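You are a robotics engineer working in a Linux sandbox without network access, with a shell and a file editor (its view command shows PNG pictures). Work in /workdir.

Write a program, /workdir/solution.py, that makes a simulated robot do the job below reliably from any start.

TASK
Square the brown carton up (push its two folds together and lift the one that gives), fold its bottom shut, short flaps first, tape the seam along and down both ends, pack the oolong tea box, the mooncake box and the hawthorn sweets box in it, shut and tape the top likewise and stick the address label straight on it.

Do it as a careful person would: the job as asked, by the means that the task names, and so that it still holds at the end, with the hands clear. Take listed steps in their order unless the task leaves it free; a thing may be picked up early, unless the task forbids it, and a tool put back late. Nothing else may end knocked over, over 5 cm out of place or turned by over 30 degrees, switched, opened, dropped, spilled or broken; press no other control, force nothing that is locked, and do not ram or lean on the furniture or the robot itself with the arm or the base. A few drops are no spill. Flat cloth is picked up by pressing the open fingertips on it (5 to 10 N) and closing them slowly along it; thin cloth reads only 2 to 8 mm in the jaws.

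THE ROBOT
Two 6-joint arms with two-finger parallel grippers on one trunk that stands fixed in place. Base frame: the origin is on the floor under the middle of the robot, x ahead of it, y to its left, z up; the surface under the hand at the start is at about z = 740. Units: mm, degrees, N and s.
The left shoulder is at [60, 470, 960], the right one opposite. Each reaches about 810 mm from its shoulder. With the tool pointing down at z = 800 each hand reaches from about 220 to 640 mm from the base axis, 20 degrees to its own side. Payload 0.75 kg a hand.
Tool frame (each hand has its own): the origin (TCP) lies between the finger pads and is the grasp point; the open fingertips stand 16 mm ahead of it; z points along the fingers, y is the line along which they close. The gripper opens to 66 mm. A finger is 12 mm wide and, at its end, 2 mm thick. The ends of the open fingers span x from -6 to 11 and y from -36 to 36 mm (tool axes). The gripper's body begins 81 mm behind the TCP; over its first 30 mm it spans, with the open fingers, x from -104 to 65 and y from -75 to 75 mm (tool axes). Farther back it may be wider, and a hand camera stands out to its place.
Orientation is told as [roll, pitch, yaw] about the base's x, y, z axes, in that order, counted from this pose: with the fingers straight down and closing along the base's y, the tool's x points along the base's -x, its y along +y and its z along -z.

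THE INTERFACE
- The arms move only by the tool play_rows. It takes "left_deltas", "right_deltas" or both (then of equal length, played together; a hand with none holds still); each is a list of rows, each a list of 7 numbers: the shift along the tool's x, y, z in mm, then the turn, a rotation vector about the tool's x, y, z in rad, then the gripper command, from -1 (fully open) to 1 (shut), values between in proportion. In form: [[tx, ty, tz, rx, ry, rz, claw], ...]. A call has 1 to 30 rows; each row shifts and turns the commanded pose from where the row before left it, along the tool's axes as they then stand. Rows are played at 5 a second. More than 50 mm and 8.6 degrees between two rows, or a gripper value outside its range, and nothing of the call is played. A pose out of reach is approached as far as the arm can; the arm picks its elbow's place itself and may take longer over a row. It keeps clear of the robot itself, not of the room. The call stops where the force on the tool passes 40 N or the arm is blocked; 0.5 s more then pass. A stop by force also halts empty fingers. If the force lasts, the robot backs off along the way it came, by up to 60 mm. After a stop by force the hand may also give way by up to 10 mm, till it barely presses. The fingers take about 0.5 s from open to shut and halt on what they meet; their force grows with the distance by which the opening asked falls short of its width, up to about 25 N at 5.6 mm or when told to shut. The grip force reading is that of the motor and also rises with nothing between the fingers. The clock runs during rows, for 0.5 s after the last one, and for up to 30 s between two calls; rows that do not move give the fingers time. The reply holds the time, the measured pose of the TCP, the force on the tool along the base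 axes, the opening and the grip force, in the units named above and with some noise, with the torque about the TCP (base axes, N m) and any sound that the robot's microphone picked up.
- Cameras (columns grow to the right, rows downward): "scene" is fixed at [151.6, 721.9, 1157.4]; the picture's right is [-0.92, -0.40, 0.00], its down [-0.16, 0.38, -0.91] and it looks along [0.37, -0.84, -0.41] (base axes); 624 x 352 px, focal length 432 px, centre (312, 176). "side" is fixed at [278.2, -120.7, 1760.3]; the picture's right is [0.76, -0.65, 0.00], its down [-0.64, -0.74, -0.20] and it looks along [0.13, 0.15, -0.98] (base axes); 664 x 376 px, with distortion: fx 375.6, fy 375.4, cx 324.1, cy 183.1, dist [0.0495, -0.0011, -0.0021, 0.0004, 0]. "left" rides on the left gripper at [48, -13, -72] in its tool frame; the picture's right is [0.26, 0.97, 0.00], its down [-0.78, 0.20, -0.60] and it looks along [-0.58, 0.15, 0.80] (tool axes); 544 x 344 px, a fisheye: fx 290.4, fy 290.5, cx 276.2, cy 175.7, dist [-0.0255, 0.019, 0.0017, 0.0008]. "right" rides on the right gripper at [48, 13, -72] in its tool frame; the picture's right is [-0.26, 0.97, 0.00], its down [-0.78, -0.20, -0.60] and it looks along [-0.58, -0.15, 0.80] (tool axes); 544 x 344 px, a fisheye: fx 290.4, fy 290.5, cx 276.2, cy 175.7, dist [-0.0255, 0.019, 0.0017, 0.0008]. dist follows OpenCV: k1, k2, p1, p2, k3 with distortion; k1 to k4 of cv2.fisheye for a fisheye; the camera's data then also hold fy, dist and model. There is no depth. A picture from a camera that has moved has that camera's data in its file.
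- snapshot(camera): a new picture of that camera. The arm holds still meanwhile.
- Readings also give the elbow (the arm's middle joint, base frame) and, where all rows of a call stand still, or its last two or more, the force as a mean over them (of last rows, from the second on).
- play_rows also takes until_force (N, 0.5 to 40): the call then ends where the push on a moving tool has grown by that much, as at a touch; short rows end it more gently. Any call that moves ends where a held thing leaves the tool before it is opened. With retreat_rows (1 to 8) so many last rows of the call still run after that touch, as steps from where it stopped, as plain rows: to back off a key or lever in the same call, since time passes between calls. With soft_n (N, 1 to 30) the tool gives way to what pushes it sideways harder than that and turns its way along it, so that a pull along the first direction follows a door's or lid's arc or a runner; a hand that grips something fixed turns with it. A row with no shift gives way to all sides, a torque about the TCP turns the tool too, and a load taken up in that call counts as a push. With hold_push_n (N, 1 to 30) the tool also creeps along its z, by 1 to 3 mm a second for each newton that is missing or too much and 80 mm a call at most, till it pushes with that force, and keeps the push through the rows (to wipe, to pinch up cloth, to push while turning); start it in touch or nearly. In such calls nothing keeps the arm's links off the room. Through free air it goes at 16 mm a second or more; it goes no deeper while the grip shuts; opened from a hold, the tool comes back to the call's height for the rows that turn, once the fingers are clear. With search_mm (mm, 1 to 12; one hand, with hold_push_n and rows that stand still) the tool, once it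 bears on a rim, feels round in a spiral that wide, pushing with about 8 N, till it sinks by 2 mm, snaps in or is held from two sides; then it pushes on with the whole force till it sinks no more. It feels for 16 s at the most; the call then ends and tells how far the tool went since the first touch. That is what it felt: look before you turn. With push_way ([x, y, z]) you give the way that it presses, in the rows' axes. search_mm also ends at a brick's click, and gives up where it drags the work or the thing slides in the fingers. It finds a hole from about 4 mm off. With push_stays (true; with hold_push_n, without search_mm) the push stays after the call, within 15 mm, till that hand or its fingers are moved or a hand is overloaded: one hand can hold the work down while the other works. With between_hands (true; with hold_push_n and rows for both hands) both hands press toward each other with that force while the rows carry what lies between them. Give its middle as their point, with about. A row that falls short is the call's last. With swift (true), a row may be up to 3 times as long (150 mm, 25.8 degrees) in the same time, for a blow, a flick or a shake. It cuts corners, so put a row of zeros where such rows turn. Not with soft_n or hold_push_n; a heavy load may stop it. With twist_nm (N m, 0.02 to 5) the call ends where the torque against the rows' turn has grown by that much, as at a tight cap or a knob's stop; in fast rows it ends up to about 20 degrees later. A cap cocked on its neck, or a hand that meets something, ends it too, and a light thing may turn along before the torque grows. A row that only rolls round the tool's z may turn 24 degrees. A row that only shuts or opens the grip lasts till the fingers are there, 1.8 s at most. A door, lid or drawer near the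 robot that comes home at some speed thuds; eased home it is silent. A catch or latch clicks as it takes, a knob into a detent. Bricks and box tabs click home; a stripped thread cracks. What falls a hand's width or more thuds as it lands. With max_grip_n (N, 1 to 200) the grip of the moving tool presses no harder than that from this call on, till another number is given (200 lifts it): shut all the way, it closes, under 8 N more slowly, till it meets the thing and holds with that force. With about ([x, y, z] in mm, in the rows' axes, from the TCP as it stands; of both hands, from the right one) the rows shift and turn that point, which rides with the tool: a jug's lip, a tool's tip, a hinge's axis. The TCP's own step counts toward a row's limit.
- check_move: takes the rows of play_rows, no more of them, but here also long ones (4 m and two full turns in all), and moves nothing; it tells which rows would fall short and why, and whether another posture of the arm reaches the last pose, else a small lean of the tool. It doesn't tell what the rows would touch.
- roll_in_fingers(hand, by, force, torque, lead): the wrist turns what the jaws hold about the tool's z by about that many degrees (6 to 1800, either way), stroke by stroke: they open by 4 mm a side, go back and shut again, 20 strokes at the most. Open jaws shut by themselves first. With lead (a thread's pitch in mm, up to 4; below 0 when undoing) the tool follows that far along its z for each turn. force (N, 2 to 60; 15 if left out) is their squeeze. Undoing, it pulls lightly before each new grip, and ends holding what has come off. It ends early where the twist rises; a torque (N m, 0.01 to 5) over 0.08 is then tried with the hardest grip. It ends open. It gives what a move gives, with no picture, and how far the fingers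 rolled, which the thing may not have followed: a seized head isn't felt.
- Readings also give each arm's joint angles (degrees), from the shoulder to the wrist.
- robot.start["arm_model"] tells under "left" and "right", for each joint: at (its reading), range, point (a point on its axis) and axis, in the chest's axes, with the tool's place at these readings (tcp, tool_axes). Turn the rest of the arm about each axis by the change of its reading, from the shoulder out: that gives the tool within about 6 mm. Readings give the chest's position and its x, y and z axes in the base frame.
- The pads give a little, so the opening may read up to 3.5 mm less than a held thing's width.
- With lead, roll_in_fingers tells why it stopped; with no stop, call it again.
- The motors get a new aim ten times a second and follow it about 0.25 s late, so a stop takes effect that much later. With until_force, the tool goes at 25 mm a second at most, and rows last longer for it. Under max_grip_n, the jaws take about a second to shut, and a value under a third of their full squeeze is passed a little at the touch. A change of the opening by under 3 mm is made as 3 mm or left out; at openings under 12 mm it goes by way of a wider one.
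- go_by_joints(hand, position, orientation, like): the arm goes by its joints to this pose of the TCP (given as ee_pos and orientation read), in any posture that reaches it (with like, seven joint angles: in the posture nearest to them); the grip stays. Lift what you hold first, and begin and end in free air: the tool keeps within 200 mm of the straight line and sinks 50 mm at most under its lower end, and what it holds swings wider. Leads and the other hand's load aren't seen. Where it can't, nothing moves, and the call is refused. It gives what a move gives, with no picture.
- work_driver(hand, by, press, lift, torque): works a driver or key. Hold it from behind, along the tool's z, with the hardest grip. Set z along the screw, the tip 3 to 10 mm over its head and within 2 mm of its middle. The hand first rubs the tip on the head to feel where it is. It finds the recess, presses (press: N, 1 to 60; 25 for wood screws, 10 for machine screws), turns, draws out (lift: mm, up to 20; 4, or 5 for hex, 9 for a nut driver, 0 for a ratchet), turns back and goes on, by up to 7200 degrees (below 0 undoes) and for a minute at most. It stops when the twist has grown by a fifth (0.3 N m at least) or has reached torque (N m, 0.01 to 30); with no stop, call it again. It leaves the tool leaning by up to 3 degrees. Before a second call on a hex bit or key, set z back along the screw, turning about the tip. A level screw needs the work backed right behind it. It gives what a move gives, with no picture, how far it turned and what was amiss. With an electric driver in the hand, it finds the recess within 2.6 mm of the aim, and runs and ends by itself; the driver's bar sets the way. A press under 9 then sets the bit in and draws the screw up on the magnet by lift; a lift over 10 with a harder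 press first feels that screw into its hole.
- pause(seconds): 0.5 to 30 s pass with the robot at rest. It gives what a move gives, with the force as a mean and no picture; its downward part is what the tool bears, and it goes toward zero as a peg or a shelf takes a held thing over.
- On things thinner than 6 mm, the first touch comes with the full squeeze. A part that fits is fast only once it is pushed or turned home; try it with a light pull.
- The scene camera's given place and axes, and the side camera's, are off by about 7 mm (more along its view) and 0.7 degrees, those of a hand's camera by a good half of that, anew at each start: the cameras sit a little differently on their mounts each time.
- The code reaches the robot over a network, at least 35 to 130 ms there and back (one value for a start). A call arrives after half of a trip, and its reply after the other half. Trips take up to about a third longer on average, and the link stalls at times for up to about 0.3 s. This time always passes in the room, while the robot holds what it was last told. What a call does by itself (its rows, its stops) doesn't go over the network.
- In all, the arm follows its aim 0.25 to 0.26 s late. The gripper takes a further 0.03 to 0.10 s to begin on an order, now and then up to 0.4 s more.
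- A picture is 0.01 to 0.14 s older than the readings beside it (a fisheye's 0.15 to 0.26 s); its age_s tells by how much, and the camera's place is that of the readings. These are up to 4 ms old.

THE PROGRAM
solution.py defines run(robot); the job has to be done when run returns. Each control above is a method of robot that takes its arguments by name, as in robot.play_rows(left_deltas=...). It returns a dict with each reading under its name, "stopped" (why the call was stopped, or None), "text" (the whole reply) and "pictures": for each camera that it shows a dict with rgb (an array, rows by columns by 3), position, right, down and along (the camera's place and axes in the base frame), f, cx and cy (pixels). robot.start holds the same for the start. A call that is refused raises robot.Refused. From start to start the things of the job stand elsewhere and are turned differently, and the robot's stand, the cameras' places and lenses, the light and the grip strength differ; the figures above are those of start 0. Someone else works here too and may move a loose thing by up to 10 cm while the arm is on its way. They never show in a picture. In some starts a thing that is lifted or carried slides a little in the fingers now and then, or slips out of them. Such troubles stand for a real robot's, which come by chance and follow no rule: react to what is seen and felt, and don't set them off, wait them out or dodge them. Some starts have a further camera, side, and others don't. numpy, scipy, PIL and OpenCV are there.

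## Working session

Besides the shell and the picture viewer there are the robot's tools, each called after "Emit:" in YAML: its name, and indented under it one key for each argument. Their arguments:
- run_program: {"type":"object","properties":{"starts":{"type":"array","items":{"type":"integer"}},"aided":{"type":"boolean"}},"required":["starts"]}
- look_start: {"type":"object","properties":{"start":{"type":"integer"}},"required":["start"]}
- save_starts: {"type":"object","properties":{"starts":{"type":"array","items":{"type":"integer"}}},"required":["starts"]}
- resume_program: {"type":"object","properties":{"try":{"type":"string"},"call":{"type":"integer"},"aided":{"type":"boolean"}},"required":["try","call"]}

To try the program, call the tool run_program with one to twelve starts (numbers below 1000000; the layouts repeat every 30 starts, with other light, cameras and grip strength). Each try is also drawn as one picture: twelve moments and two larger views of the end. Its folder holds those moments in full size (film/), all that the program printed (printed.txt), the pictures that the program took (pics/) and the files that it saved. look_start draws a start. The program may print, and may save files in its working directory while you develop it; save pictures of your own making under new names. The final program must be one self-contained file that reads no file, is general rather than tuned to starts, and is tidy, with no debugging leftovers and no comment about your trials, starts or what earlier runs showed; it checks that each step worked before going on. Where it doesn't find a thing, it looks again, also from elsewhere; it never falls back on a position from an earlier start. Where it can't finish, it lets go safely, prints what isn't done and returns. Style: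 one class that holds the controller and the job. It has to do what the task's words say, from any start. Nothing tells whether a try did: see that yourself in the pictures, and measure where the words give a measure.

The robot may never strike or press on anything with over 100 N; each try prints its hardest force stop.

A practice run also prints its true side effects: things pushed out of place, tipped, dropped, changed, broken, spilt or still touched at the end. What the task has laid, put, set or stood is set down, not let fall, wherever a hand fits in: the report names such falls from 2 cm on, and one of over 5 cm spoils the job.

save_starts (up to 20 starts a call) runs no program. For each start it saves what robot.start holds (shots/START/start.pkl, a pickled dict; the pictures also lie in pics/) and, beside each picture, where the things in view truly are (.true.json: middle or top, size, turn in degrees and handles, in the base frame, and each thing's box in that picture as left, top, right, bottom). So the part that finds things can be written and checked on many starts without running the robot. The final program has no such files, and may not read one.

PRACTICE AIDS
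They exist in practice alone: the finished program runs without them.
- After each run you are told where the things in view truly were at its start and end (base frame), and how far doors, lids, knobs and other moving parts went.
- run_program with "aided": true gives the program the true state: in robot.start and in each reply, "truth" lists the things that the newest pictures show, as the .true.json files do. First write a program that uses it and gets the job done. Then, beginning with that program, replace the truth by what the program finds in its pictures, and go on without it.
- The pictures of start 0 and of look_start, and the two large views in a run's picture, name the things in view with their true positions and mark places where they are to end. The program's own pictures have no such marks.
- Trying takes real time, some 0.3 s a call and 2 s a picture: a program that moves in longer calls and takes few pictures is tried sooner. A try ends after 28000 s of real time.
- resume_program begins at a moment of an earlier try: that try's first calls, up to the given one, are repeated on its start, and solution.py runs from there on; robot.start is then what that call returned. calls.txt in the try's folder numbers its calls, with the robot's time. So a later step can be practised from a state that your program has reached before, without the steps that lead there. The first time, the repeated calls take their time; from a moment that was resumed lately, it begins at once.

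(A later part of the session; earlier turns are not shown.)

```bash
cd /workdir; cat dev/src/00_base.py dev/src/10_vision.py dev/src/20_things.py
```

```text
"""Makes up a brown carton, packs three boxes in it, tapes it shut and labels it.

Lengths are in mm, angles in degrees, forces in N. Places are in the base frame. The pose of a
thing on the table is (x, y, heading). The pose of a hand is the TCP and a matrix whose columns
are the tool's axes.
"""
import itertools
import re

import cv2
import numpy as np
from scipy.ndimage import distance_transform_edt, gaussian_filter1d, map_coordinates
from scipy.optimize import least_squares
from scipy.spatial.transform import Rotation


# ---------------------------------------------------------------------------------- geometry

def vec(*values):
    return np.array(values, float)


AHEAD, LEFTWARD, UP = np.eye(3)
TABLE = 740.0


def norm(v):
    return np.linalg.norm(v, axis=-1)


def unit(v):
    return v / norm(v)


def cos(angle):
    return np.cos(np.radians(angle))


def sin(angle):
    return np.sin(np.radians(angle))


def wrap(angle, period=360):
    return (angle + period / 2) % period - period / 2


def heading(angle):
    return vec(cos(angle), sin(angle), 0)


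def bearing(v):
    return np.degrees(np.arctan2(v[1], v[0]))


def turn(axis, angle=1.0):
    """The rotation by angle times the length of axis."""
    return cv2.Rodrigues(np.radians(angle) * np.asarray(axis, float))[0]


def turn_of(matrix):
    """The rotation vector of a matrix."""
    return np.degrees(Rotation.from_matrix(matrix).as_rotvec())


def frame(along, closing):
    """Tool axes with the fingers pointing one way and closing as nearly as can be another."""
    z = unit(along)
    y = unit(closing - z * (z @ closing))
    return np.column_stack([np.cross(y, z), y, z])


def placed(points, pose):
    """Points of a thing, given in its own axes from the table top, in the base frame."""
    return points @ turn(UP, pose[2]).T + (pose[0], pose[1], TABLE)


def aim(place=None, axes=None, claw=None, push=None):
    """A waypoint of a hand. What is left out stays as it was; push is the force to exert."""
    given = {'place': place, 'axes': axes, 'claw': claw, 'push': push}
    return {key: value for key, value in given.items() if value is not None}


def tip_aim(place, axes, claw=None, push=None, corner=0):
    """A waypoint given by the fingertips: by their middle, or by a corner along the tool's x."""
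    return aim(place - axes @ vec(6 * corner, 0, 16), axes, claw, push)


def opening(width):
    return 1 - width / 33


# -------------------------------------------------------------------------------------- arms
# The six joints of either arm are counted in the left arm's sense.

HANDS = LEFT, RIGHT = 'left', 'right'
SIDE = {LEFT: 1, RIGHT: -1}
SHOULDER = {LEFT: vec(60, 470, 960), RIGHT: vec(60, -470, 960)}
JOINT_SENSE = {LEFT: np.ones(6), RIGHT: vec(-1, 1, 1, -1, 1, -1)}
UPPER_ARM, FOREARM, HAND_LENGTH, ELBOW_SET = 305.94, 300.0, 200.0, 11.31
JOINT_LOW, JOINT_HIGH = vec(-175, -104, 2, -175, -105, -175), vec(175, 70, 178, 175, 126, 175)
JOINT_STIFFNESS = vec(2.3, 4.6, 4.5, 1.5, 2.5, 1.0)  # N m per degree
JOINT_FRICTION = vec(.18, .85, .42, .2, .25, .28)  # degrees by which a joint trails its command
TOOL_DOWN = np.diag([-1.0, 1.0, -1.0])
OPEN, SHUT = -1.0, 1.0
NO_PUSH = np.zeros(3)


def links(hand, q):
    """The elbow, the wrist, and the frames of the waist, the forearm, the wrist and the tool."""
    waist = turn(UP, -q[0])
    elbow = SHOULDER[hand] + UPPER_ARM * waist @ vec(sin(q[1] + ELBOW_SET), 0, cos(q[1] + ELBOW_SET))
    forearm = waist @ turn(LEFTWARD, q[1] + q[2] - 90) @ turn(AHEAD, -q[3])
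    flange = forearm @ turn(LEFTWARD, q[4]) @ turn(AHEAD, -q[5])
    return elbow, elbow + FOREARM * forearm[:, 0], waist, forearm, flange[:, ::-1] * (-1, 1, 1)


def forward(hand, q):
    _, wrist, _, _, axes = links(hand, q)
    return wrist + HAND_LENGTH * axes[:, 2], axes


def inverse(hand, place, axes, near=None):
    """Joint angles for a pose: nearest to near, or else with the wrist bent down.

    A pose that is too far away gives the outstretched arm, which is outside the joints' range.
    """
    wrist = place - HAND_LENGTH * axes[:, 2] - SHOULDER[hand]
    span = norm(wrist)
    lift = np.degrees(np.arctan2(wrist[2], norm(wrist[:2])) + np.arccos(np.clip(
        (UPPER_ARM ** 2 + span ** 2 - FOREARM ** 2) / (2 * UPPER_ARM * span), -1, 1)))
    bend = np.degrees(np.arccos(np.clip(
        (span ** 2 - UPPER_ARM ** 2 - FOREARM ** 2) / (2 * UPPER_ARM * FOREARM), -1, 1)))
    forearm = turn(UP, bearing(wrist)) @ turn(LEFTWARD, bend - lift)
    m = forearm.T @ (axes * (-1, 1, 1))[:, ::-1]
    q = vec(-bearing(wrist), 90 - lift - ELBOW_SET, bend + ELBOW_SET, -bearing((-m[2, 0], m[1, 0])),
            np.degrees(np.arccos(np.clip(m[0, 0], -1, 1))), -bearing((m[0, 2], m[0, 1])))
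    if near is None:
        return q
    flipped = q * (1, 1, 1, 1, -1, 1) + (0, 0, 0, 180, 0, 180)
    return near + min(wrap(q - near), wrap(flipped - near), key=lambda step: np.abs(step).sum())


def joint_margin(q):
    """How far a posture is from the joints' limits and from the outstretched arm."""
    return min((q - JOINT_LOW).min(), (JOINT_HIGH - q).min(), q[2] - ELBOW_SET - 12)


def jacobian(hand, q, point):
    """The shift of a point of the tool frame (m per radian) by each joint, one row a joint."""
    elbow, wrist, waist, forearm, axes = links(hand, q)
    pivots = np.array([SHOULDER[hand], SHOULDER[hand], elbow, wrist, wrist, wrist])
    ways = np.array([-UP, waist[:, 1], waist[:, 1], -forearm[:, 0], forearm[:, 1], -axes[:, 2]])
    return np.cross(ways, wrist + axes @ (point + (0, 0, HAND_LENGTH)) - pivots) / 1000


def reaches(hand, waypoint, margin=4):
    """Whether a waypoint lies within the joints' range, away from the straight wrist."""
    q = inverse(hand, waypoint['place'], waypoint['axes'])
    return joint_margin(q) > margin and q[4] > 8


def facing(angle, tilt, roll=0):
    """Tool axes with the fingers tilted from straight down toward a heading, the camera behind them.

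    With roll the wrist also leans to the left of that heading.
    """
    return turn(UP, angle) @ turn(AHEAD, -roll) @ turn(LEFTWARD, -tilt) @ TOOL_DOWN


def sag(hand, q):
    """The degrees by which the arm's own weight bends its joints."""
    elbow, wrist = links(hand, q)[:2]
    outward = heading(-q[0])
    return vec(0, (elbow + 2 * wrist - 3 * SHOULDER[hand]) @ outward / 920, (wrist - elbow) @ outward / 750, 0, 0, 0)


def camera_mount(hand):
    """The place and the axes (right, down, along) of a hand's camera in the tool frame."""
    axes = turn(UP, -15 * SIDE[hand]) @ turn(LEFTWARD, -36.5) @ turn(UP, 90)
    return vec(48, -13 * SIDE[hand], -72), axes


def viewing(hand, eye, target, downward):
    """The waypoint that has the hand's camera at eye, with the target above the fingers."""
    offset, mount = camera_mount(hand)
    along = unit(target - eye)
    right = unit(np.cross(downward, along))
    axes = np.column_stack([right, np.cross(along, right), along]) @ turn(AHEAD, -12) @ mount.T
    return aim(eye - axes @ offset, axes)


# ------------------------------------------------------------------------------------ vision
# A shape is an array of quadrilaterals, each wound anticlockwise as seen from outside.

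TABLE_TOP, CARD, TAPE, YELLOW, RED, GREEN, GREY, DARK, WHITE, UNSEEN = range(10)
# Logarithms of red and blue over green, relative to the table top, of the first seven colours.
TINTS = np.array([(0, 0), (.38, -.2), (.57, -.47), (.42, -.8), (1, 0), (-.3, -.15), (.16, .11)])
CARTON_COLOURS = (CARD, TAPE)
NEARBY = (10, 5, 3)  # pixels by which an edge is looked for, round by round
CELL = 4.0
PLAN = np.stack(np.meshgrid(np.arange(120, 900, CELL), np.arange(-640, 680, CELL), indexing='ij'), -1)
BLOCK_FACES = np.array([(0, 1, 3, 2), (4, 6, 7, 5), (0, 4, 5, 1), (2, 3, 7, 6), (0, 2, 6, 4), (1, 5, 7, 3)])


def corners(*spans):
    return np.array(list(itertools.product(*spans)), float)


def block(xs, ys, zs):
    return corners(xs, ys, zs)[BLOCK_FACES]


def disc(centre, radius, side=1):
    """A level disc that faces up (side 1) or down (side -1)."""
    rim = centre + radius * np.array([heading(side * 15 * i) for i in range(25)])
    return np.array([(centre, *rim[i:i + 3]) for i in range(0, 24, 2)])


def project(view, points):
    """The pixels at which a view shows points."""
    local = (points - view['eye']) @ view['axes']
    radius = norm(local[..., :2]) + 1e-9
    k = view.get('dist')
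    if view.get('model') == 'fisheye':
        slant = np.minimum(np.arctan2(radius, local[..., 2]), 1.5)
        flat = local[..., :2] * (slant * np.polyval([*k[::-1], 1], slant ** 2) / radius)[..., None]
    else:
        flat = local[..., :2] / np.maximum(local[..., 2], radius / 2)[..., None]
        if k is not None:
            x, y, r2 = flat[..., 0], flat[..., 1], norm(flat) ** 2
            gain = np.polyval([k[4], k[1], k[0], 1], r2)
            flat = np.stack([x * gain + 2 * k[2] * x * y + k[3] * (r2 + 2 * x * x),
                             y * gain + 2 * k[3] * x * y + k[2] * (r2 + 2 * y * y)], -1)
    return flat * (view['f'], view.get('fy', view['f'])) + (view['cx'], view['cy'])


def lookup(image, pixels, outside, order=0):
    return map_coordinates(image, np.moveaxis(pixels[..., ::-1], -1, 0), order=order, cval=outside)


def plan_at(height):
    return np.dstack([PLAN, np.full(PLAN.shape[:2], TABLE + height)])


def cells(points):
    """The (column, row) places of points on the plan."""
    return ((points[..., :2] - PLAN[0, 0]) / CELL)[..., ::-1]


def sort_colours(view, usual):
    """Names the colour of each pixel, with the table top as the reference.

    usual is the table's tint and brightness in the camera's last picture, or None. Returns
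    them for this picture.
    """
    logs = np.log(cv2.GaussianBlur(view['rgb'].astype(np.float32), (0, 0), 1) + 4)
    tones = np.dstack([logs[..., 0] - logs[..., 1], logs[..., 2] - logs[..., 1], logs[..., 1]])
    pixels = project(view, plan_at(0)[42:112, 40:280])
    seen = np.column_stack([lookup(tones[..., i], pixels, np.nan).ravel() for i in range(3)])
    seen = seen[np.isfinite(seen[:, 0])]
    if usual is None:
        seen = seen[seen[:, 2] > np.percentile(seen[:, 2], 80) - .6]
        usual = np.median(seen[seen[:, 0] < np.percentile(seen[:, 0], 30)], 0)
    for _ in range(5):
        alike = (norm(seen[:, :2] - usual[:2]) < .08) & (np.abs(seen[:, 2] - usual[2]) < .5)
        if alike.sum() > 150:
            usual = np.median(seen[alike], 0)
    tones -= usual
    colour = norm(tones[:, :, None, :2] - TINTS).argmin(2).astype(np.uint8)
    colour[(colour == GREY) & (tones[..., 2] > .1)] = WHITE
    colour[((colour == GREY) & (tones[..., 2] < -.35)) | (logs.max(2) < usual[2] - 1.3)] = DARK
    view['colour'] = colour
    view['light'] = ((view['rgb'] + 4.0) / np.exp(usual[2] + vec(usual[0], 0, usual[1]))).astype(np.float32)
    return usual


def screens(colours):
    """The colours of what may hide a thing of these colours: the robot, and the carton."""
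    return (DARK, UNSEEN) if CARD in colours else (DARK, UNSEEN, CARD)


def share(views, height, colours):
    """For each cell of the plan at a height, the share of the views that show these colours."""
    plane = plan_at(height)
    seen = np.array([lookup(view['colour'], project(view, plane), UNSEEN) for view in views])
    hits = np.isin(seen, colours)
    return (hits.sum(0) / ((hits | ~np.isin(seen, screens(colours))).sum(0) + .3)).astype(np.float32)


def footprint(shape, margin=0):
    """The cells of the plan that lie under a shape or within a margin of it."""
    mask = np.zeros(PLAN.shape[:2], np.uint8)
    for quad in cells(shape):
        cv2.fillPoly(mask, [np.int32(quad * 16)], 1, shift=4)
    return room(mask > 0) <= margin


def room(taken):
    """For each cell of the plan, the distance to the nearest one that is taken."""
    return CELL * distance_transform_edt(~taken)


def stencil(shape, angle, radius):
    """The cells that a shape covers when turned by angle, in a square of so many cells a side."""
    mask = np.zeros((2 * radius + 1,) * 2, np.uint8)
    for quad in shape @ turn(UP, angle).T:
        cv2.fillPoly(mask, [np.int32((quad[:, 1::-1] / CELL + radius) * 16)], 1, shift=4)
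    return mask


def search(parts, angles, allowed=True):
    """The pose at which (shape, plan of shares) parts match best, and its score up to 1."""
    radius = int(max(norm(shape[..., :2]).max() for shape, _ in parts) / CELL) + 6
    best = None, -np.inf
    for angle in angles:
        score = 0
        for shape, shares in parts:
            inside = stencil(shape, angle, radius)
            around = cv2.dilate(inside, np.ones((9, 9), np.uint8)) - inside
            kernel = inside / inside.sum() - .5 * around / around.sum()
            score = score + cv2.filter2D(shares, -1, kernel, borderType=cv2.BORDER_CONSTANT) / len(parts)
        score = np.where(allowed, score, -1)
        cell = np.unravel_index(score.argmax(), score.shape)
        if score[cell] > best[1]:
            best = vec(*PLAN[cell], angle), score[cell]
    return best


def search_near(views, shape, pose, colours):
    """The pose near a given one at which the views show the corners of a shape in its colours."""
    points = np.unique(shape.reshape(-1, 3).round(-1), axis=0) * (.9, .9, .95)
    shifts = corners(np.arange(-140, 141, 14), np.arange(-140, 141, 14), (0,))
    best = None, -np.inf
    for angle in pose[2] + np.arange(-48, 49, 12):
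        spots = placed(points, (*pose[:2], angle)) + shifts[:, None]
        seen = np.concatenate([lookup(view['colour'], project(view, spots), DARK) for view in views], 1)
        score = np.isin(seen, colours).sum(1) + (seen == DARK).sum(1) / 2
        if score.max() > best[1]:
            best = vec(*pose[:2] + shifts[score.argmax(), :2], angle, *pose[3:]), score.max()
    return best[0]


def outline(view, shape):
    """Points on the outline of a shape in a view: (first corner, second corner, part of the way
    between them), their pixels, and the outward normals there."""
    normals = np.cross(shape[:, 2] - shape[:, 0], shape[:, 3] - shape[:, 1])
    faces = np.flatnonzero((normals * (view['eye'] - shape[:, 0])).sum(1) > 0)
    first = 4 * faces[:, None] + (0, 1, 2, 3)
    second = np.roll(first, -1, 1)
    points = shape.reshape(-1, 3)
    steps = np.linspace(0, 1, 6, endpoint=False)[:, None]
    rims = project(view, points[first][:, :, None] * (1 - steps) + points[second][:, :, None] * steps)
    covered = np.zeros([2 * size for size in view['colour'].shape], np.uint8)
    for rim in rims:
        cv2.fillPoly(covered, [np.int32(rim.reshape(-1, 2) * 32)], 1, shift=4)
    first, second = first.ravel(), second.ravel()
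    counts = np.round(norm(project(view, points[first]) - project(view, points[second])) / 6).astype(int)
    part = np.concatenate([(np.arange(count) + .5) / max(count, 1) for count in (0, *counts)])[:, None]
    first, second = np.repeat(first, counts), np.repeat(second, counts)
    pixels, further = (project(view, points[first] * (1 - t) + points[second] * t) for t in (part, part + 1e-3))
    normals = (further - pixels)[:, ::-1] * (-1, 1) / (norm(further - pixels)[:, None] + 1e-12)
    free = np.all([lookup(covered, 2 * (pixels + normals * out), 1) == 0 for out in (1, 4)], 0)
    return (first[free], second[free], part[free]), pixels[free], normals[free]


def match_outline(view, shape, colours, reach):
    """Looks up to reach pixels across the outline of a shape for the edge of these colours.

    Returns the outline points that found one, the edge's pixels, the normals, and the number
    of outline points that nothing hides.
    """
    points, pixels, normals = outline(view, shape)
    steps = np.arange(-reach - 5, reach + 5.1, .5)
    across = pixels[:, None] + normals[:, None] * steps[:, None]
    seen = lookup(view['colour'], across, DARK)
    inside = np.isin(seen, colours)
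    if WHITE in colours:
        weights, beyond = np.full(3, .1), ~inside
    else:
        weights = np.exp(np.insert(TINTS[colours[0]], 1, 0))
        weights, beyond = unit(weights - weights.mean()), ~inside & (seen != DARK)
    contrast = lookup(view['light'] @ np.float32(weights), across, 0, order=1)
    fall = -gaussian_filter1d(contrast, 2, axis=1, order=1)
    fall *= np.roll(inside, 5, 1) & np.roll(beyond, -5, 1) & np.roll(beyond, -8, 1) & (np.abs(steps) <= reach)
    best = (fall * np.exp(-(steps / reach) ** 2)).argmax(1)
    rows = np.arange(len(best))
    found = fall[rows, best] > .006
    middle = len(steps) // 2
    shown = found | ~np.isin(seen[:, [middle - 6, middle + 6]], screens(colours)).any(1)
    return [part[found] for part in points], across[rows, best][found], normals[found], shown.sum()


def fit(shape_of, guess, spread, views, colours, reaches=(20, 10, 5, 3)):
    """Fits the values of a shape so that its outline follows the edges of its colours.

    Returns the values and the share of the visible outline that agrees with them.
    """
    guess = np.asarray(guess, float)

    def misses(values):
        points = shape_of(values).reshape(-1, 3)
        return np.concatenate([
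            ((project(view, points[first] * (1 - part) + points[second] * part) - pixels) * normals).sum(1)
            for view, ((first, second, part), pixels, normals, _) in zip(views, matches)])

    scaled = np.zeros(len(guess))
    for reach in reaches:
        shape = shape_of(guess + scaled * spread)
        matches = [match_outline(view, shape, colours, reach) for view in views]
        scaled = least_squares(lambda s: np.r_[misses(guess + s * spread), s], scaled, loss='cauchy',
                               f_scale=max(1, reach / 4), max_nfev=8, xtol=1e-4, ftol=1e-4).x
    values = guess + scaled * spread
    return values, (np.abs(misses(values)) < 1.5).sum() / (sum(match[3] for match in matches) + 5)


# ------------------------------------------------------------------------------------ things

# The flat carton, about its middle. The fold that gives is at +x, the bottom flaps are at -y.
FLAT = np.concatenate([block((-170, -30), (-47, 47), (0, 8)), block((-166.5, -33.5), (-117, 117), (4, 8)),
                       block((-30, 170), (-51, 51), (0, 12)), block((-26.5, 166.5), (-121, 121), (9, 12)),
                       block((-166.5, 26.5), (-121, 121), (0, 3))])
FLAT_RIM = np.concatenate([corners(np.linspace(-170, 170, 15), (-121, 121), (0,)),
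                           corners((-170, 170), np.linspace(-121, 121, 11), (0,))])
FINGER_LANE = block((-215, 260), (-45, 45), (0, 1))
SQUARING_ROOM = np.concatenate([FLAT_RIM, corners((-205, -190), (-30, 0, 30), (0,)),
                                corners((200, 230, 260, 290), (-70, 0, 70), (0,))])
LONG_HINGE, SHORT_HINGE = 51, 47  # from the middle of the walls
ON_FLAPS, ON_BOTTOM = LONG_HINGE + 70, LONG_HINGE + 3  # heights of that middle over the table
STRAIGHT, FOLDED = (0, 0, 0, 0), (90, 90, 90, 90)
BOXES = {'mooncake box': (RED, (110, 56, 36)), 'hawthorn sweets box': (YELLOW, (85, 45, 32)),
         'oolong tea box': (GREEN, (105, 54, 40))}
# Where each box goes: along the carton, and how far above its floor. The last lies on the other two.
PACKED_AT = {'oolong tea box': (30, 0), 'mooncake box': (-30, 0), 'hawthorn sweets box': (0, 40)}
FLOOR = 6
# The tape gun's x runs from the handle toward the roller; lying, its z is up.
GUN_MIDDLE = vec(0, 0, 29)
GUN_HANDLE = block((-153, -27), (-29, -9), (-17, 17))
GUN_HUB = np.concatenate([disc(vec(35.5, 8, 25 * side), 37, side) for side in (1, -1)])
GUN_ROLL = disc(vec(35.5, 8, 24), 55)
GUN_RED = np.concatenate([GUN_HANDLE, GUN_HUB])
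GUN_BULK = np.concatenate([GUN_HANDLE, GUN_ROLL, block((80, 154), (-63, -5), (-29, 29))]) + GUN_MIDDLE
GUN_ROLLER, ROLLER_RADIUS = vec(141.5, -50.5, 0), 10
GUN_HOLD, GUN_PIVOT, HANDLE_WIDTH = vec(-50, -19, -7), vec(-46, -19, -13), 23
GUN_DROOP = 46  # by which it is let swing down in the fingers
# The label's x runs from its free end into the feeder.
LABEL = block((-57, 57), (-38, 38), (74.5, 75))
FEEDER = block((-34, 84), (-60, 60), (0, 75))


def box_shape(size):
    return block((-size[0] / 2, size[0] / 2), (-size[1] / 2, size[1] / 2), (0, size[2]))


def carton_shape(upper, lower, corner=90):
    """The opened carton about its middle, with its long walls along x and its flaps at both ends of z.

    upper and lower are the flaps' inward angles at the walls toward -y, +x, +y and -x.
    """
    slant = 70 * heading(corner)
    posts = [-100 * AHEAD - slant, 100 * AHEAD - slant, 100 * AHEAD + slant, -100 * AHEAD + slant]
    parts = []
    for i, post in enumerate(posts):
        side = posts[(i + 1) % 4] - post
        hinge = SHORT_HINGE if i % 2 else LONG_HINGE
        panels = [block((0, 3), (0, norm(side)), (-hinge, hinge))]
        for end, angle in (1, upper[i]), (-1, lower[i]):
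            flap = block((0, 3), (3.5, norm(side) - 3.5), sorted((0, 70 * end)))
            panels.append(flap @ turn(LEFTWARD, angle * end) + UP * hinge * end)
        parts.append(np.concatenate(panels) @ [np.cross(unit(side), UP), unit(side), UP] + post)
    return np.concatenate(parts)


def lying_carton(corner, far=STRAIGHT):
    """The carton on a long wall, about that wall's middle, with open flaps toward -y."""
    return (carton_shape(STRAIGHT, far, corner) + 70 * heading(corner)) @ turn(AHEAD, 90).T + 3 * UP


def standing_carton(level, upper):
    """The carton on end, with its middle at the level ON_FLAPS or ON_BOTTOM."""
    return carton_shape(upper, STRAIGHT if level == ON_FLAPS else FOLDED) + UP * level


def gun_axes(lean):
    """The axes of the gun on its roller, travelling along x with its handle leaning that way."""
    return turn(LEFTWARD, lean) @ np.column_stack([-UP, -AHEAD, LEFTWARD])


def hand_points(width):
    """Points on the surface of a hand in the tool frame, with its fingers so far open."""
    fingers = [corners((-6 - .34 * back, 6 + .34 * back), vec(-1, 1) * (width / 2 + 2 + .32 * back), (16 - back,))
               for back in (0, 16, 36, 56, 76)]
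    return np.concatenate([*fingers, corners((-22, 22), (-75, -38, 0, 38, 75), (-81, -112)),
                           corners((45, 65), (-30, 0, 30), (-82, -103)),
                           corners((-65, -92, -120), (-30, 30), (-110, -150)),
                           corners((-35, 35), (-35, 35), (-150, -195, -235))])
```

```bash
cd /workdir; cat dev/src/30_core.py dev/src/40_table.py
```

```text
# ----------------------------------------------------------------------------------- the job

FINGERTIPS = vec(0, 0, 16)
FAST, BRISK, SLOW, CREEP = 200, 120, 70, 40  # mm/s
# Pairs of waypoints for looking: at the carton, at each hand's side of the table, and from elsewhere.
REST, OVERVIEW, *ELSEWHERE = (
    {hand: viewing(hand, vec(x, y * SIDE[hand], z), vec(at_x, at_y * SIDE[hand], at_z), UP) for hand in HANDS}
    for x, y, z, at_x, at_y, at_z in [(300, 320, 1110, 390, 0, 820), (290, 320, 1140, 440, 310, 740),
                                      (460, 240, 1150, 420, 60, 780), (260, 170, 1150, 420, 120, 780),
                                      (420, 460, 1150, 440, 250, 760)])
HOVER = 110
BOX_GRIP, GUN_WEIGHT, TOP_PRESS, END_PRESS = 10, 5, 12, 13
TAPE_DROP = 66
PACKING_TILT, PACKING_ROLL = 4, 9
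SHELF_FRONT, SHELF_HEIGHT = 192, 95
PARKING = {LEFT: vec(420, 300), RIGHT: vec(380, -330)}
SQUARING_POSE = vec(420, 45, -90)
LYING_POSE = vec(390, 50, 80)
STANDING_POSE = vec(370, 70, 80)
WORK_POSE = vec(370, 32, 46)
PACKING_POSE = {LEFT: vec(370, 50, 60), RIGHT: vec(365, -35, 55)}
LABEL_ASIDE = -12
LABEL_POSTURE = vec(23, 17, 123, 25, -27, -108)
# Where the hand cameras look at the flat carton from (y to the hand's own side), and their roll.
SURVEY = {LEFT: [(350, 450, 1090, 120), (470, 480, 1000, 30), (300, 230, 1040, 30),
                 (260, 290, 1060, -50), (540, 240, 1060, -80), (350, 420, 1050, -130)],
          RIGHT: [(300, 470, 1090, 80), (530, 320, 970, 60), (270, 220, 1110, 70),
                  (300, 130, 1050, -90), (510, 90, 1080, -90), (320, 440, 1100, -110)]}


class Packer:
    """The controller of both arms, and the job."""

    def __init__(self, robot):
        self.robot = robot
        self.reading = robot.start
        self.fixed_cameras = [name for name in robot.start['pictures'] if name not in HANDS]
        self.table_tone = {}
        self.mount_error = {name: np.zeros(6) for name in robot.start['pictures']}
        self.joint_error = {hand: np.zeros(6) for hand in HANDS}
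        self.goal = {hand: aim(claw=OPEN) for hand in HANDS}
        self.command, self.slack, self.trim = {}, {}, {}
        self.contact = {hand: FINGERTIPS for hand in HANDS}
        self.adrift = set()
        self.table_top = self.furniture = self.gun_home = None
        self.things, self.packed, self.rips = {}, {}, 0
        self.level = self.gun_grip = self.stop_reason = None
        for hand in HANDS:
            self.stay(hand)

    # ------------------------------------------------------------------------------- moving

    def read_joints(self, hand):
        axes = Rotation.from_euler('xyz', self.reading[hand + '_orientation'], degrees=True).as_matrix()
        near = np.delete(self.reading[hand + '_joint angles'], 2) * JOINT_SENSE[hand]
        return inverse(hand, vec(*self.reading[hand + '_ee_pos']), axes @ TOOL_DOWN, near)

    def joints(self, hand):
        return self.read_joints(hand) + self.joint_error[hand]

    def pose(self, hand):
        return forward(hand, self.joints(hand))

    def lag(self, hand):
        """How far the hand is from where it was sent."""
        return self.pose(hand)[0] - self.goal[hand]['place']

    def width(self, hand):
        return self.reading[hand + '_width']

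    def stay(self, hand):
        """Takes the place where the hand has come to rest as its goal."""
        self.goal[hand] = {**self.goal[hand], **aim(*self.pose(hand), push=NO_PUSH), 'q': self.joints(hand)}
        self.command[hand] = forward(hand, self.read_joints(hand))
        self.slack[hand], self.trim[hand] = np.zeros(6), np.zeros(6)
        self.adrift.add(hand)

    def row_to(self, hand, goal):
        """The row that leads to a goal, allowing for the joints' errors, friction and softness."""
        q = goal['q']
        self.slack[hand] = np.clip(self.slack[hand] + 3 * (q - self.goal[hand]['q']), -JOINT_FRICTION, JOINT_FRICTION)
        torque = jacobian(hand, q, self.contact[hand]) @ goal['push']
        if hand == LEFT and self.gun_grip is not None:
            torque += jacobian(hand, q, self.gun_grip[0]) @ UP * GUN_WEIGHT
        bend = torque / JOINT_STIFFNESS - sag(hand, q)
        place, axes = forward(hand, q - self.joint_error[hand] + self.slack[hand] + self.trim[hand] + bend)
        old_place, old_axes = self.command[hand]
        step = np.r_[(place - old_place) @ old_axes, turn_of(old_axes.T @ axes)]
        step /= max(1, norm(step[:3]) / 49, norm(step[3:]) / 8.4)
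        self.goal[hand], self.command[hand] = goal, (old_place + old_axes @ step[:3], old_axes @ turn(step[3:]))
        return [*step[:3].tolist(), *np.radians(step[3:]).tolist(), float(goal['claw'])]

    def move(self, paths, speed=BRISK, rest=0, **options):
        """Plays {hand: waypoints} in straight lines, then rest still rows. False if it was stopped."""
        goals = {hand: [self.goal[hand]] for hand in paths}
        for waypoints in zip(*paths.values()):
            legs = {hand: (goals[hand][-1], {**goals[hand][-1], **point}) for hand, point in zip(paths, waypoints)}
            count = int(np.ceil(max(max(norm(b['place'] - a['place']) * 5 / min(speed, 170),
                                        norm(turn_of(b['axes'] @ a['axes'].T)) / min(7, speed / 16),
                                        norm(b['push'] - a['push']) / 3, 1) for a, b in legs.values())))
            for hand, (a, b) in legs.items():
                swing = turn_of(b['axes'] @ a['axes'].T)
                for part in np.arange(1, count + 1) / count:
                    place, push = (a[key] + part * (b[key] - a[key]) for key in ('place', 'push'))
                    axes = turn(swing, part) @ a['axes']
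                    q = inverse(hand, place, axes, goals[hand][-1]['q'])
                    if joint_margin(q) < 0:
                        raise RuntimeError(f'the {hand} hand does not reach {place.round()}')
                    goals[hand].append({**aim(place, axes, b['claw'], push), 'q': q})
        goals = {hand: path[1:] + path[-1:] * rest for hand, path in goals.items()}
        for first in range(0, len(next(iter(goals.values()))), 30):
            rows = {hand + '_deltas': [self.row_to(hand, goal) for goal in path[first:first + 30]]
                    for hand, path in goals.items()}
            self.reading = self.robot.play_rows(**rows, **options)
            self.rips += len(re.findall(r'\brip\b', self.reading['text']))
            if self.reading['stopped']:
                self.take_stop(paths)
                return False
        return True

    def take_stop(self, moving):
        """A stop leaves both hands where they are. One that was only holding something down presses again."""
        reason = self.reading['stopped']
        holding = {hand: [goal] for hand, goal in self.goal.items()
                   if hand not in moving and hand + ' hand' not in reason and goal['push'].any()}
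        for hand in HANDS:
            self.stay(hand)
        if holding:
            self.move(holding, CREEP)
        self.stop_reason = reason

    def go(self, paths, speed=BRISK, rest=0, **options):
        """As move, on a way where nothing ought to stop the hands."""
        if not self.move(paths, speed, rest, **options):
            raise RuntimeError(f'the arm was stopped ({self.stop_reason})')

    def shifted(self, hand, shift, **changes):
        return aim(self.goal[hand]['place'] + shift, **changes)

    def settle(self, *hands, within=1.2):
        """Trims the commands till hands in free air are at their goals."""
        for _ in range(3):
            off = [hand for hand in hands if norm(self.lag(hand)) > within]
            if not off:
                return
            for hand in off:
                error = np.clip(self.goal[hand]['q'] - self.joints(hand), -1.5, 1.5)
                self.trim[hand] = self.trim[hand] + error
                self.slack[hand] = np.where(np.abs(error) > .07, np.sign(error) * JOINT_FRICTION, self.slack[hand])
            self.go({hand: [aim()] for hand in off}, rest=1)

    def bear(self, pushes, depth=25):
        """Creeps hands on till they exert these forces: {hand: force}. False if they sink past a depth."""
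        def sunk(since):
            return max((self.pose(hand)[0] - since[hand]) @ unit(push) for hand, push in pushes.items())

        start = {hand: self.pose(hand)[0] for hand in pushes}
        while sunk(start) < depth:
            before = {hand: self.pose(hand)[0] for hand in pushes}
            self.move({hand: [self.shifted(hand, unit(push) * (self.lag(hand) @ unit(push)), push=push)]
                       for hand, push in pushes.items()}, CREEP, rest=1)
            if sunk(before) < .7:
                return True
        return False

    def by_joints(self, hand, q):
        """Lets the robot take a hand to a posture, which also makes its command known exactly."""
        read = q - self.joint_error[hand]
        place, axes = forward(hand, read)
        angles = Rotation.from_matrix(axes @ TOOL_DOWN).as_euler('xyz', degrees=True)
        self.reading = self.robot.go_by_joints(hand=hand, position=place.tolist(), orientation=angles.tolist(),
                                               like=np.insert(read * JOINT_SENSE[hand], 2, 0).tolist())
        if self.reading['stopped']:
            self.take_stop((hand,))
            raise RuntimeError(f'the arm was stopped ({self.stop_reason})')
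        self.stay(hand)
        self.goal[hand].update(aim(*forward(hand, q)), q=q)
        self.command[hand] = place, axes
        self.adrift.discard(hand)

    def travel(self, targets, rest=0):
        """Swings hands by their joints from one pose in free air to another: {hand: waypoint}."""
        ends = {}
        for hand, target in targets.items():
            ends[hand] = inverse(hand, target['place'], target['axes'])
            if self.goal[hand]['q'][4] < 0:
                self.by_joints(hand, ends[hand])
            elif hand in self.adrift or norm(self.lag(hand)) > 15:
                self.by_joints(hand, self.goal[hand]['q'])
            self.trim[hand] = np.zeros(6)
        for count in itertools.count(1):
            paths = {hand: [forward(hand, q) for q in np.linspace(self.goal[hand]['q'], end, count + 1)]
                     for hand, end in ends.items()}
            if all(norm(b[0] - a[0]) < 34 and np.trace(a[1].T @ b[1]) > 1 + 2 * cos(7)
                   for path in paths.values() for a, b in zip(path, path[1:])):
                break
        self.go({hand: [{**targets[hand], **aim(*pose)} for pose in path[1:]] for hand, path in paths.items()},
                FAST, rest)

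    def retire(self, *hands):
        """Takes hands from free air to their resting places, where they look at the carton."""
        self.travel({hand: {**REST[hand], 'claw': OPEN, 'push': NO_PUSH} for hand in hands}, rest=2)

    def wait(self, seconds):
        self.reading = self.robot.pause(seconds=seconds)

    # ------------------------------------------------------------------------------- seeing

    def look(self, *cameras):
        """New views from these cameras."""
        views = []
        for name in cameras:
            view = dict(self.robot.snapshot(camera=name)['pictures'][name], camera=name)
            view['told'] = vec(*view['position']), np.column_stack([view['right'], view['down'], view['along']])
            if name in HANDS:
                view['q'] = self.read_joints(name)
                place, axes = forward(name, view['q'])
                view['told'] = (view['told'][0] - place) @ axes, axes.T @ view['told'][1]
            self.place_camera(view)
            self.table_tone[name] = sort_colours(view, self.table_tone.get(name))
            views.append(view)
        return views

    def place_camera(self, view):
        """Puts a view's camera where the calibration says that it truly is."""
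        name = view['camera']
        error = self.mount_error[name]
        view['eye'], view['axes'] = view['told'][0] + error[3:], turn(error[:3]) @ view['told'][1]
        if name in HANDS:
            place, axes = forward(name, view['q'] + self.joint_error[name])
            view['eye'], view['axes'] = place + axes @ view['eye'], axes @ view['axes']

    def find_flat(self, views):
        """The flat carton. The slots between its upper flaps tell its ends apart."""
        pose, score = search([(FLAT, share(views, 8, CARTON_COLOURS))], range(0, 180, 4))
        if score < .5:
            return None
        pose, _ = fit(lambda v: placed(FLAT, v), pose, (20, 20, 8), views, CARTON_COLOURS)
        darkness = []
        for end in (-1, 1):
            strip = placed(corners(np.arange(10, 51, 2) * end, np.r_[-110:-60:5, 65:115:5], (9,)), pose)
            dips = []
            for view in views:
                pixels = project(view, strip)
                light = lookup(view['light'][..., 0], pixels, np.nan, order=1).reshape(21, 2, -1).mean(2)
                card = np.isin(lookup(view['colour'], pixels, DARK), CARTON_COLOURS).reshape(21, 2, -1).mean((0, 2))
                dips += list((1 - light.min(0) / np.median(light, 0))[card > .75])
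            darkness.append(np.nanmean([0, *dips]))
        if darkness[1] > darkness[0]:
            pose[2] += 180
        pose, support = fit(lambda v: placed(FLAT, v), pose, (20, 20, 8), views, CARTON_COLOURS, (5, 3))
        return (FLAT, vec(*pose[:2], wrap(pose[2] + 90) - 90)) if support > .2 else None

    def look_from(self, post, hands=HANDS):
        """Takes hands from free air to a post, open, and returns views from them and the fixed cameras."""
        self.travel({hand: {**post[hand], 'claw': OPEN, 'push': NO_PUSH} for hand in hands}, rest=2)
        return self.look(*hands, *self.fixed_cameras)

    def insist(self, finder, name, hands=HANDS):
        """What a finder makes of new views. If it finds nothing, the hands look from elsewhere."""
        for post in [REST, OVERVIEW][::1 if name == 'carton' else -1] + ELSEWHERE:
            found = finder(self.look_from(post, hands))
            if found is not None:
                return found
        raise RuntimeError(f'the {name} is not to be seen')

    def calibrate(self):
        """Finds the errors of the joints and the cameras from views of the flat carton.

        Returns the views.
        """
        for _ in range(3):
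            _, rough = self.insist(self.find_flat, 'carton')
            target = vec(np.clip(rough[0], 370, 480), np.clip(rough[1], 30, 170), TABLE)
            views = []
            for stations in zip(*SURVEY.values()):
                targets = {}
                for hand, (x, y, z, roll) in zip(SURVEY, stations):
                    eye = vec(x, y * SIDE[hand], z)
                    targets[hand] = viewing(hand, eye, target, turn(unit(target - eye), roll * SIDE[hand]) @ AHEAD)
                self.travel(targets, rest=2)
                views += self.look(*HANDS)
            views += self.look_from(OVERVIEW) + self.look_from(REST)
< truncated lines 284-302 >
...ad = np.concatenate(spreads)
        _, support = fit(shape_of, np.r_[rough, 0 * spread[3:]], spread, views, CARTON_COLOURS, (40, 24, 12, 6, 3, 3))
        for hand in HANDS:
            q = self.goal[hand]['q'] + self.joint_error[hand] - before[hand]
            self.goal[hand] = {**self.goal[hand], **aim(*forward(hand, q)), 'q': q}
        return support > .7

    # ---------------------------------------------------------------------------- the table

    def survey(self):
        """Calibrates, finds the things, and maps what else stands on the table."""
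        views = self.calibrate()
        for name, finder in self.finders().items():
            self.things[name] = finder(views[12:]) or self.insist(finder, name)
        known = np.any([footprint(placed(*thing), 10) for thing in self.things.values()], 0)
        self.table_top = cv2.medianBlur(np.uint8((share(views, 0, (TABLE_TOP,)) > .2) | known), 5) > 0
        behind = room(self.table_top | (PLAN[..., 0] < 500))
        self.furniture = np.where(behind > 0, np.minimum(20 + 1.4 * behind, 270), 0)
        self.furniture[PLAN[..., 0] < SHELF_FRONT] = SHELF_HEIGHT

    def finders(self):
        """For each thing, what turns views into its (shape, pose), or into None."""
        return {'carton': self.find_flat, 'gun': self.find_gun, 'feeder': self.find_feeder,
                **{name: lambda views, name=name: self.find_box(name, views) for name in BOXES}}

    def find_gun(self, views):
        parts = [(GUN_HANDLE, share(views, 44, (RED,))), (GUN_HUB, share(views, 54, (RED,))),
                 (GUN_ROLL, share(views, 50, (RED, TAPE, YELLOW)))]
        pose, score = search(parts, range(0, 360, 6))
        pose, support = fit(lambda v: placed(GUN_RED + GUN_MIDDLE, v), pose, (15, 15, 8), views, (RED,), NEARBY)
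        return (GUN_BULK, pose) if score > .4 and support > .5 else None

    def find_feeder(self, views):
        parts = [(LABEL, share(views, 75, (WHITE,))), (FEEDER, share(views, 60, (WHITE, GREY, DARK)))]
        pose, score = search(parts, range(-90, 90, 5), room(share(views, 0, (TABLE_TOP,)) > .5) < 70)
        pose, support = fit(lambda v: placed(LABEL, v), pose, (15, 15, 10), views, (WHITE,), NEARBY)
        return (np.concatenate([LABEL, FEEDER]), pose) if score > .5 and support > .5 else None

    def find_box(self, name, views):
        """A box on the table, lying flat or, after a fall, on another face."""
        colour, (length, width, height) = BOXES[name]
        allowed = ~footprint(placed(*self.things['gun']), 10)
        found = []
        for size in (length, width, height), (length, height, width), (width, height, length):
            shape = box_shape(size)
            pose, score = search([(shape, share(views, .8 * size[2], (colour,)))], range(0, 180, 6), allowed)
            pose, support = fit(lambda v: placed(shape, v), pose, (15, 15, 15), views, (colour,), NEARBY)
            if score > .35 and support > .5:
                found.append((support, shape, pose))
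                if support > .8:
                    break
        return max(found, key=lambda entry: entry[0])[1:] if found else None

    def relief(self, *without):
        """The height of what stands on each cell of the plan, with a margin round it."""
        heights = self.furniture
        for name, (shape, pose) in self.things.items():
            if name not in without:
                heights = np.maximum(heights, footprint(placed(shape, pose), 4) * shape[..., 2].max())
        return heights

    def is_clear(self, hand, waypoint, width, relief):
        """Whether a hand reaches a waypoint without meeting anything in a relief."""
        points = waypoint['place'] + hand_points(width) @ waypoint['axes'].T
        return reaches(hand, waypoint) and (points[:, 2] - TABLE - lookup(relief, cells(points), 0)).min() > 3

    # -------------------------------------------------------------------------------- boxes

    def box_grips(self, name, tilts, sideways=(0,)):
        """The ways to take a box across its width, best first: (hand, point, axes) in its own frame."""
        shape, pose = self.things[name]
        length, width, height = np.ptp(shape, axis=(0, 1))
        relief = self.relief(name)
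        grips = []
        for hand, tilt, side, shift, flip in itertools.product(HANDS, tilts, sideways, (0, .25, -.25), (0, 180)):
            axes = facing(flip, tilt, side)
            grip = hand, turn(UP, flip) @ vec(shift * length, 0, height - 2 - abs(tilt) / 5), axes
            if self.can_hold(grip, pose, width, relief):
                roll = inverse(hand, *self.gripping(grip, pose).values())[5]
                cost = abs(tilt) + 2 * abs(side) + 60 * abs(shift) + 60 * (hand == LEFT) + abs(roll) / 50
                grips.append((cost, grip))
        return [grip for _, grip in sorted(grips, key=lambda entry: entry[0])]

    def gripping(self, grip, pose, lift=0):
        _, point, axes = grip
        return aim(placed(point, pose) + UP * lift, turn(UP, pose[2]) @ axes)

    def can_hold(self, grip, pose, width, relief):
        return all(self.is_clear(grip[0], self.gripping(grip, pose, lift), min(66, width + 14), relief)
                   for lift in (0, HOVER))

    def take_box(self, name, grip):
        """Takes a box and lifts it. False, with the hand open above it, if it moved or slipped."""
        hand, (shape, pose) = grip[0], self.things[name]
        width = np.ptp(shape[..., 1])
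        self.travel({hand: {**self.gripping(grip, pose, HOVER), 'claw': OPEN}}, rest=2)
        seen, support = fit(lambda v: placed(shape, v), pose, (10, 10, 8), self.look(hand), BOXES[name][:1])
        if support < .5 or norm(seen - pose) > 15:
            return False
        self.things[name] = shape, pose = shape, seen
        self.go({hand: [self.gripping(grip, pose, 30)]}, rest=1)
        self.settle(hand)
        held = self.move({hand: [self.gripping(grip, pose)]}, CREEP) and self.lag(hand)[2] < 6
        if held:
            self.move({hand: [aim(claw=SHUT)]}, rest=5, max_grip_n=BOX_GRIP)
            held = self.holds(hand, width) and self.move({hand: [self.gripping(grip, pose, HOVER)]})
        if not (held and self.holds(hand, width)):
            self.move({hand: [aim(claw=OPEN), aim(), self.gripping(grip, pose, HOVER)]}, SLOW)
            return False
        return True

    def holds(self, hand, width, within=5):
        return abs(self.width(hand) - width + 1.3) < within

    def release(self, hand, width, lift):
        """Rests what the hand holds on what is under it, opens a little and rises."""
        self.bear({hand: -3 * UP})
        self.go({hand: [aim(claw=max(OPEN, opening(width + 10)))]}, rest=2)
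        self.go({hand: [self.shifted(hand, 35 * UP, push=NO_PUSH)]}, SLOW)
        self.go({hand: [self.shifted(hand, (lift - 35) * UP)]})

    def find_again(self, name, hands=HANDS):
        self.things[name] = self.insist(self.finders()[name], name, hands)

    def parking(self, name, grip, zone):
        """The best pose outside a zone at which a grip can set a box down and an upright one take it."""
        hand, shape = grip[0], self.things[name][0]
        relief = self.relief(name)
        space = room((relief > 0) | ~self.table_top | zone)
        rim = corners(np.linspace(-1, 1, 5), (-1, 0, 1), (0,)) * np.ptp(shape, axis=(0, 1)) / 2
        poses = corners(np.arange(280, 560, 20), np.arange(100, 580, 20) * SIDE[hand], np.arange(-180, 180, 30))
        free = np.array([lookup(space, cells(placed(rim, pose)), 0).min() for pose in poses])
        cost = norm(poses[:, :2] - PARKING[hand]) - 8 * np.minimum(free, 45)
        cost += np.abs(wrap(poses[:, 2] - self.things[name][1][2])) / 4
        upright = [(hand, UP * (shape[..., 2].max() - 2), facing(flip, PACKING_TILT)) for flip in (0, 180)]
        for pose in poses[free > 12][np.argsort(cost[free > 12])]:
            if self.can_hold(grip, pose, 60, relief) and any(self.can_hold(way, pose, 60, relief) for way in upright):
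                return pose
        return None

    def shift_box(self, name, zone):
        """One try at moving a box out of a zone, to where a hand takes it from straight above."""
        grips = self.box_grips(name, (0, 15, -15, 30, -30, 45, -45), (0, 10, -10))
        if not grips:
            return self.draw_box(name)
        for keep_out, grip in itertools.product((zone, False), grips[:4]):
            pose = self.parking(name, grip, keep_out)
            if pose is not None:
                break
        else:
            raise RuntimeError(f'there is no room to set the {name} down')
        hand, shape = grip[0], self.things[name][0]
        width = np.ptp(shape[..., 1])
        if self.take_box(name, grip) and self.carry(hand, self.gripping(grip, pose, HOVER), width):
            if self.move({hand: [self.gripping(grip, pose, 30)]}) and self.move({hand: [self.gripping(grip, pose, 2)]}, CREEP):
                self.release(hand, width, HOVER)
                self.things[name] = shape, pose
                if hand == LEFT:
                    self.retire(LEFT)
                return
            self.move({hand: [aim(claw=OPEN), aim(), self.gripping(grip, pose, HOVER)]}, SLOW)
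        self.find_again(name)

    def draw_box(self, name):
        """Draws a box that no grip reaches toward the nearer shoulder, under a fingertip."""
        shape, pose = self.things[name]
        top = placed(UP * shape[..., 2].max(), pose)
        hand = min(HANDS, key=lambda hand: norm(SHOULDER[hand] - top))
        space = room(self.relief(name) > 12)
        rim = placed(shape, pose).reshape(-1, 3)
        shifts = {veer: 60 * heading(bearing(SHOULDER[hand] - top) + veer) for veer in range(-75, 76, 15)}
        veer = max(shifts, key=lambda veer: min(15, lookup(space, cells(rim + shifts[veer]), 0).min()) - abs(veer) / 10)
        self.drag({hand: [top, top + shifts[veer]]}, 4)
        self.find_again(name)

    def drag(self, tracks, force):
        """Presses shut fingertips on the first points of {hand: points} and draws them along the rest."""
        def touching(hand, point):
            hinge = unit(np.cross(UP, SHOULDER[hand] - point))
            for tilt in range(0, 46, 3):
                waypoint = tip_aim(point + UP * 6 * sin(tilt), turn(hinge, tilt) @ TOOL_DOWN, SHUT)
                if all(reaches(hand, aim(waypoint['place'] + UP * lift, waypoint['axes']), 6) for lift in (0, 80)):
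                    break
            return waypoint

        paths = {hand: [touching(hand, point) for point in points] for hand, points in tracks.items()}
        self.travel({hand: {**path[0], 'place': path[0]['place'] + 80 * UP} for hand, path in paths.items()})
        self.go({hand: [self.shifted(hand, -60 * UP)] for hand in paths})
        self.go({hand: [self.shifted(hand, -17 * UP)] for hand in paths}, CREEP)
        self.bear({hand: -force * UP for hand in paths})
        self.go({hand: [self.shifted(hand, point['place'] - path[0]['place'], axes=point['axes']) for point in path[1:]]
                 for hand, path in paths.items()}, SLOW)
        self.go({hand: [aim(push=NO_PUSH), self.shifted(hand, 80 * UP)] for hand in paths})

    def carry(self, hand, target, width):
        """Travels with something in the hand. False if it slipped out."""
        try:
            self.travel({hand: target})
        except RuntimeError:
            if self.width(hand) > width - 6 and 'force' in str(self.stop_reason):
                raise
            return False
        return self.holds(hand, width)

    def clear_zone(self, zone):
        """Moves the boxes out of a zone."""
        for attempt in range(12):
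            inside = [name for name in BOXES if (footprint(placed(*self.things[name])) & zone).any()]
            if not inside:
                return
            inside.sort(key=lambda name: norm(self.things[name][1][:2] - PARKING[RIGHT]))
            self.shift_box(inside[attempt // 4 % len(inside)], zone)
        raise RuntimeError('a box is in the way')

    # ---------------------------------------------------------------------- the flat carton

    def plan_slide(self):
        """Poses along which the flat carton slides, clear of what must stay, to where it can be squared."""
        start = self.things['carton'][1]
        space = room(self.relief('carton', *BOXES) > 0)
        places = corners(np.arange(320, 520, 10), np.arange(-40, 260, 10))
        angles = np.linspace(start[2], SQUARING_POSE[2], 5 + int(abs(start[2] - SQUARING_POSE[2]) / 7))[1:]

        def crowding(points, angle):
            spots = places[:, None] + (points @ turn(UP, angle).T)[:, :2]
            return 30 * np.maximum(0, 22 - lookup(space, cells(spots), 0).min(1)) ** 2

        steps = norm(places[:, None] - places) ** 2
        cost, parents = norm(places - start[:2]) ** 2, []
        for angle in angles[:-1]:
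            total = (cost + crowding(FLAT_RIM, angle))[:, None] + steps
            parents.append(total.argmin(0))
            cost = total.min(0)
        cost += crowding(SQUARING_ROOM, angles[-1]) + 2 * norm(places - SQUARING_POSE[:2]) ** 2
        path = [cost.argmin()]
        for parent in parents[::-1]:
            path.insert(0, parent[path[0]])
        return np.vstack([start, np.column_stack([places[path], angles])])

    def slide(self, path):
        """Slides the flat carton along a path of poses under two fingertips."""
        spots = corners(np.arange(-150, 151, 10), np.arange(-100, 101, 10), (10,))
        tracks = np.stack([placed(spots, pose) for pose in path], 1)
        costs = {hand: norm(tracks[..., :2] - (380, 100 * SIDE[hand])).max(1) for hand in HANDS}
        apart = (tracks[:, None, :, 1] - tracks[None, :, :, 1]).min(2)
        cost = costs[LEFT][:, None] + 2 * costs[RIGHT] + 20 * np.maximum(0, 175 - apart)
        self.drag(dict(zip(HANDS, tracks[list(np.unravel_index(cost.argmin(), cost.shape))])), 6)

    def lay_out(self):
        """Brings the flat carton to where it can be squared, with the boxes out of the way."""
        for _ in range(8):
            path = self.plan_slide()
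            zone = np.any([footprint(placed(FLAT, pose), 12) for pose in path[1:]], 0)
            zone |= footprint(placed(FINGER_LANE, path[-1]), 12) | (norm(PLAN - WORK_POSE[:2]) < 200)
            self.clear_zone(zone)
            views = self.look_from(REST)
            moved = False
            for name, finder in self.finders().items():
                before = self.things[name][1]
                self.things[name] = finder(views) or self.things[name]
                moved |= norm(self.things[name][1][:2] - before[:2]) > 15
            if moved:
                continue
            if norm(path[-1, :2] - path[0, :2]) < 18 and abs(path[-1, 2] - path[0, 2]) < 6:
                return
            self.slide(path[np.abs(path[:, 2] - path[0, 2]) < 56])
            self.find_again('carton')
        raise RuntimeError('the flat carton does not come into place')
```

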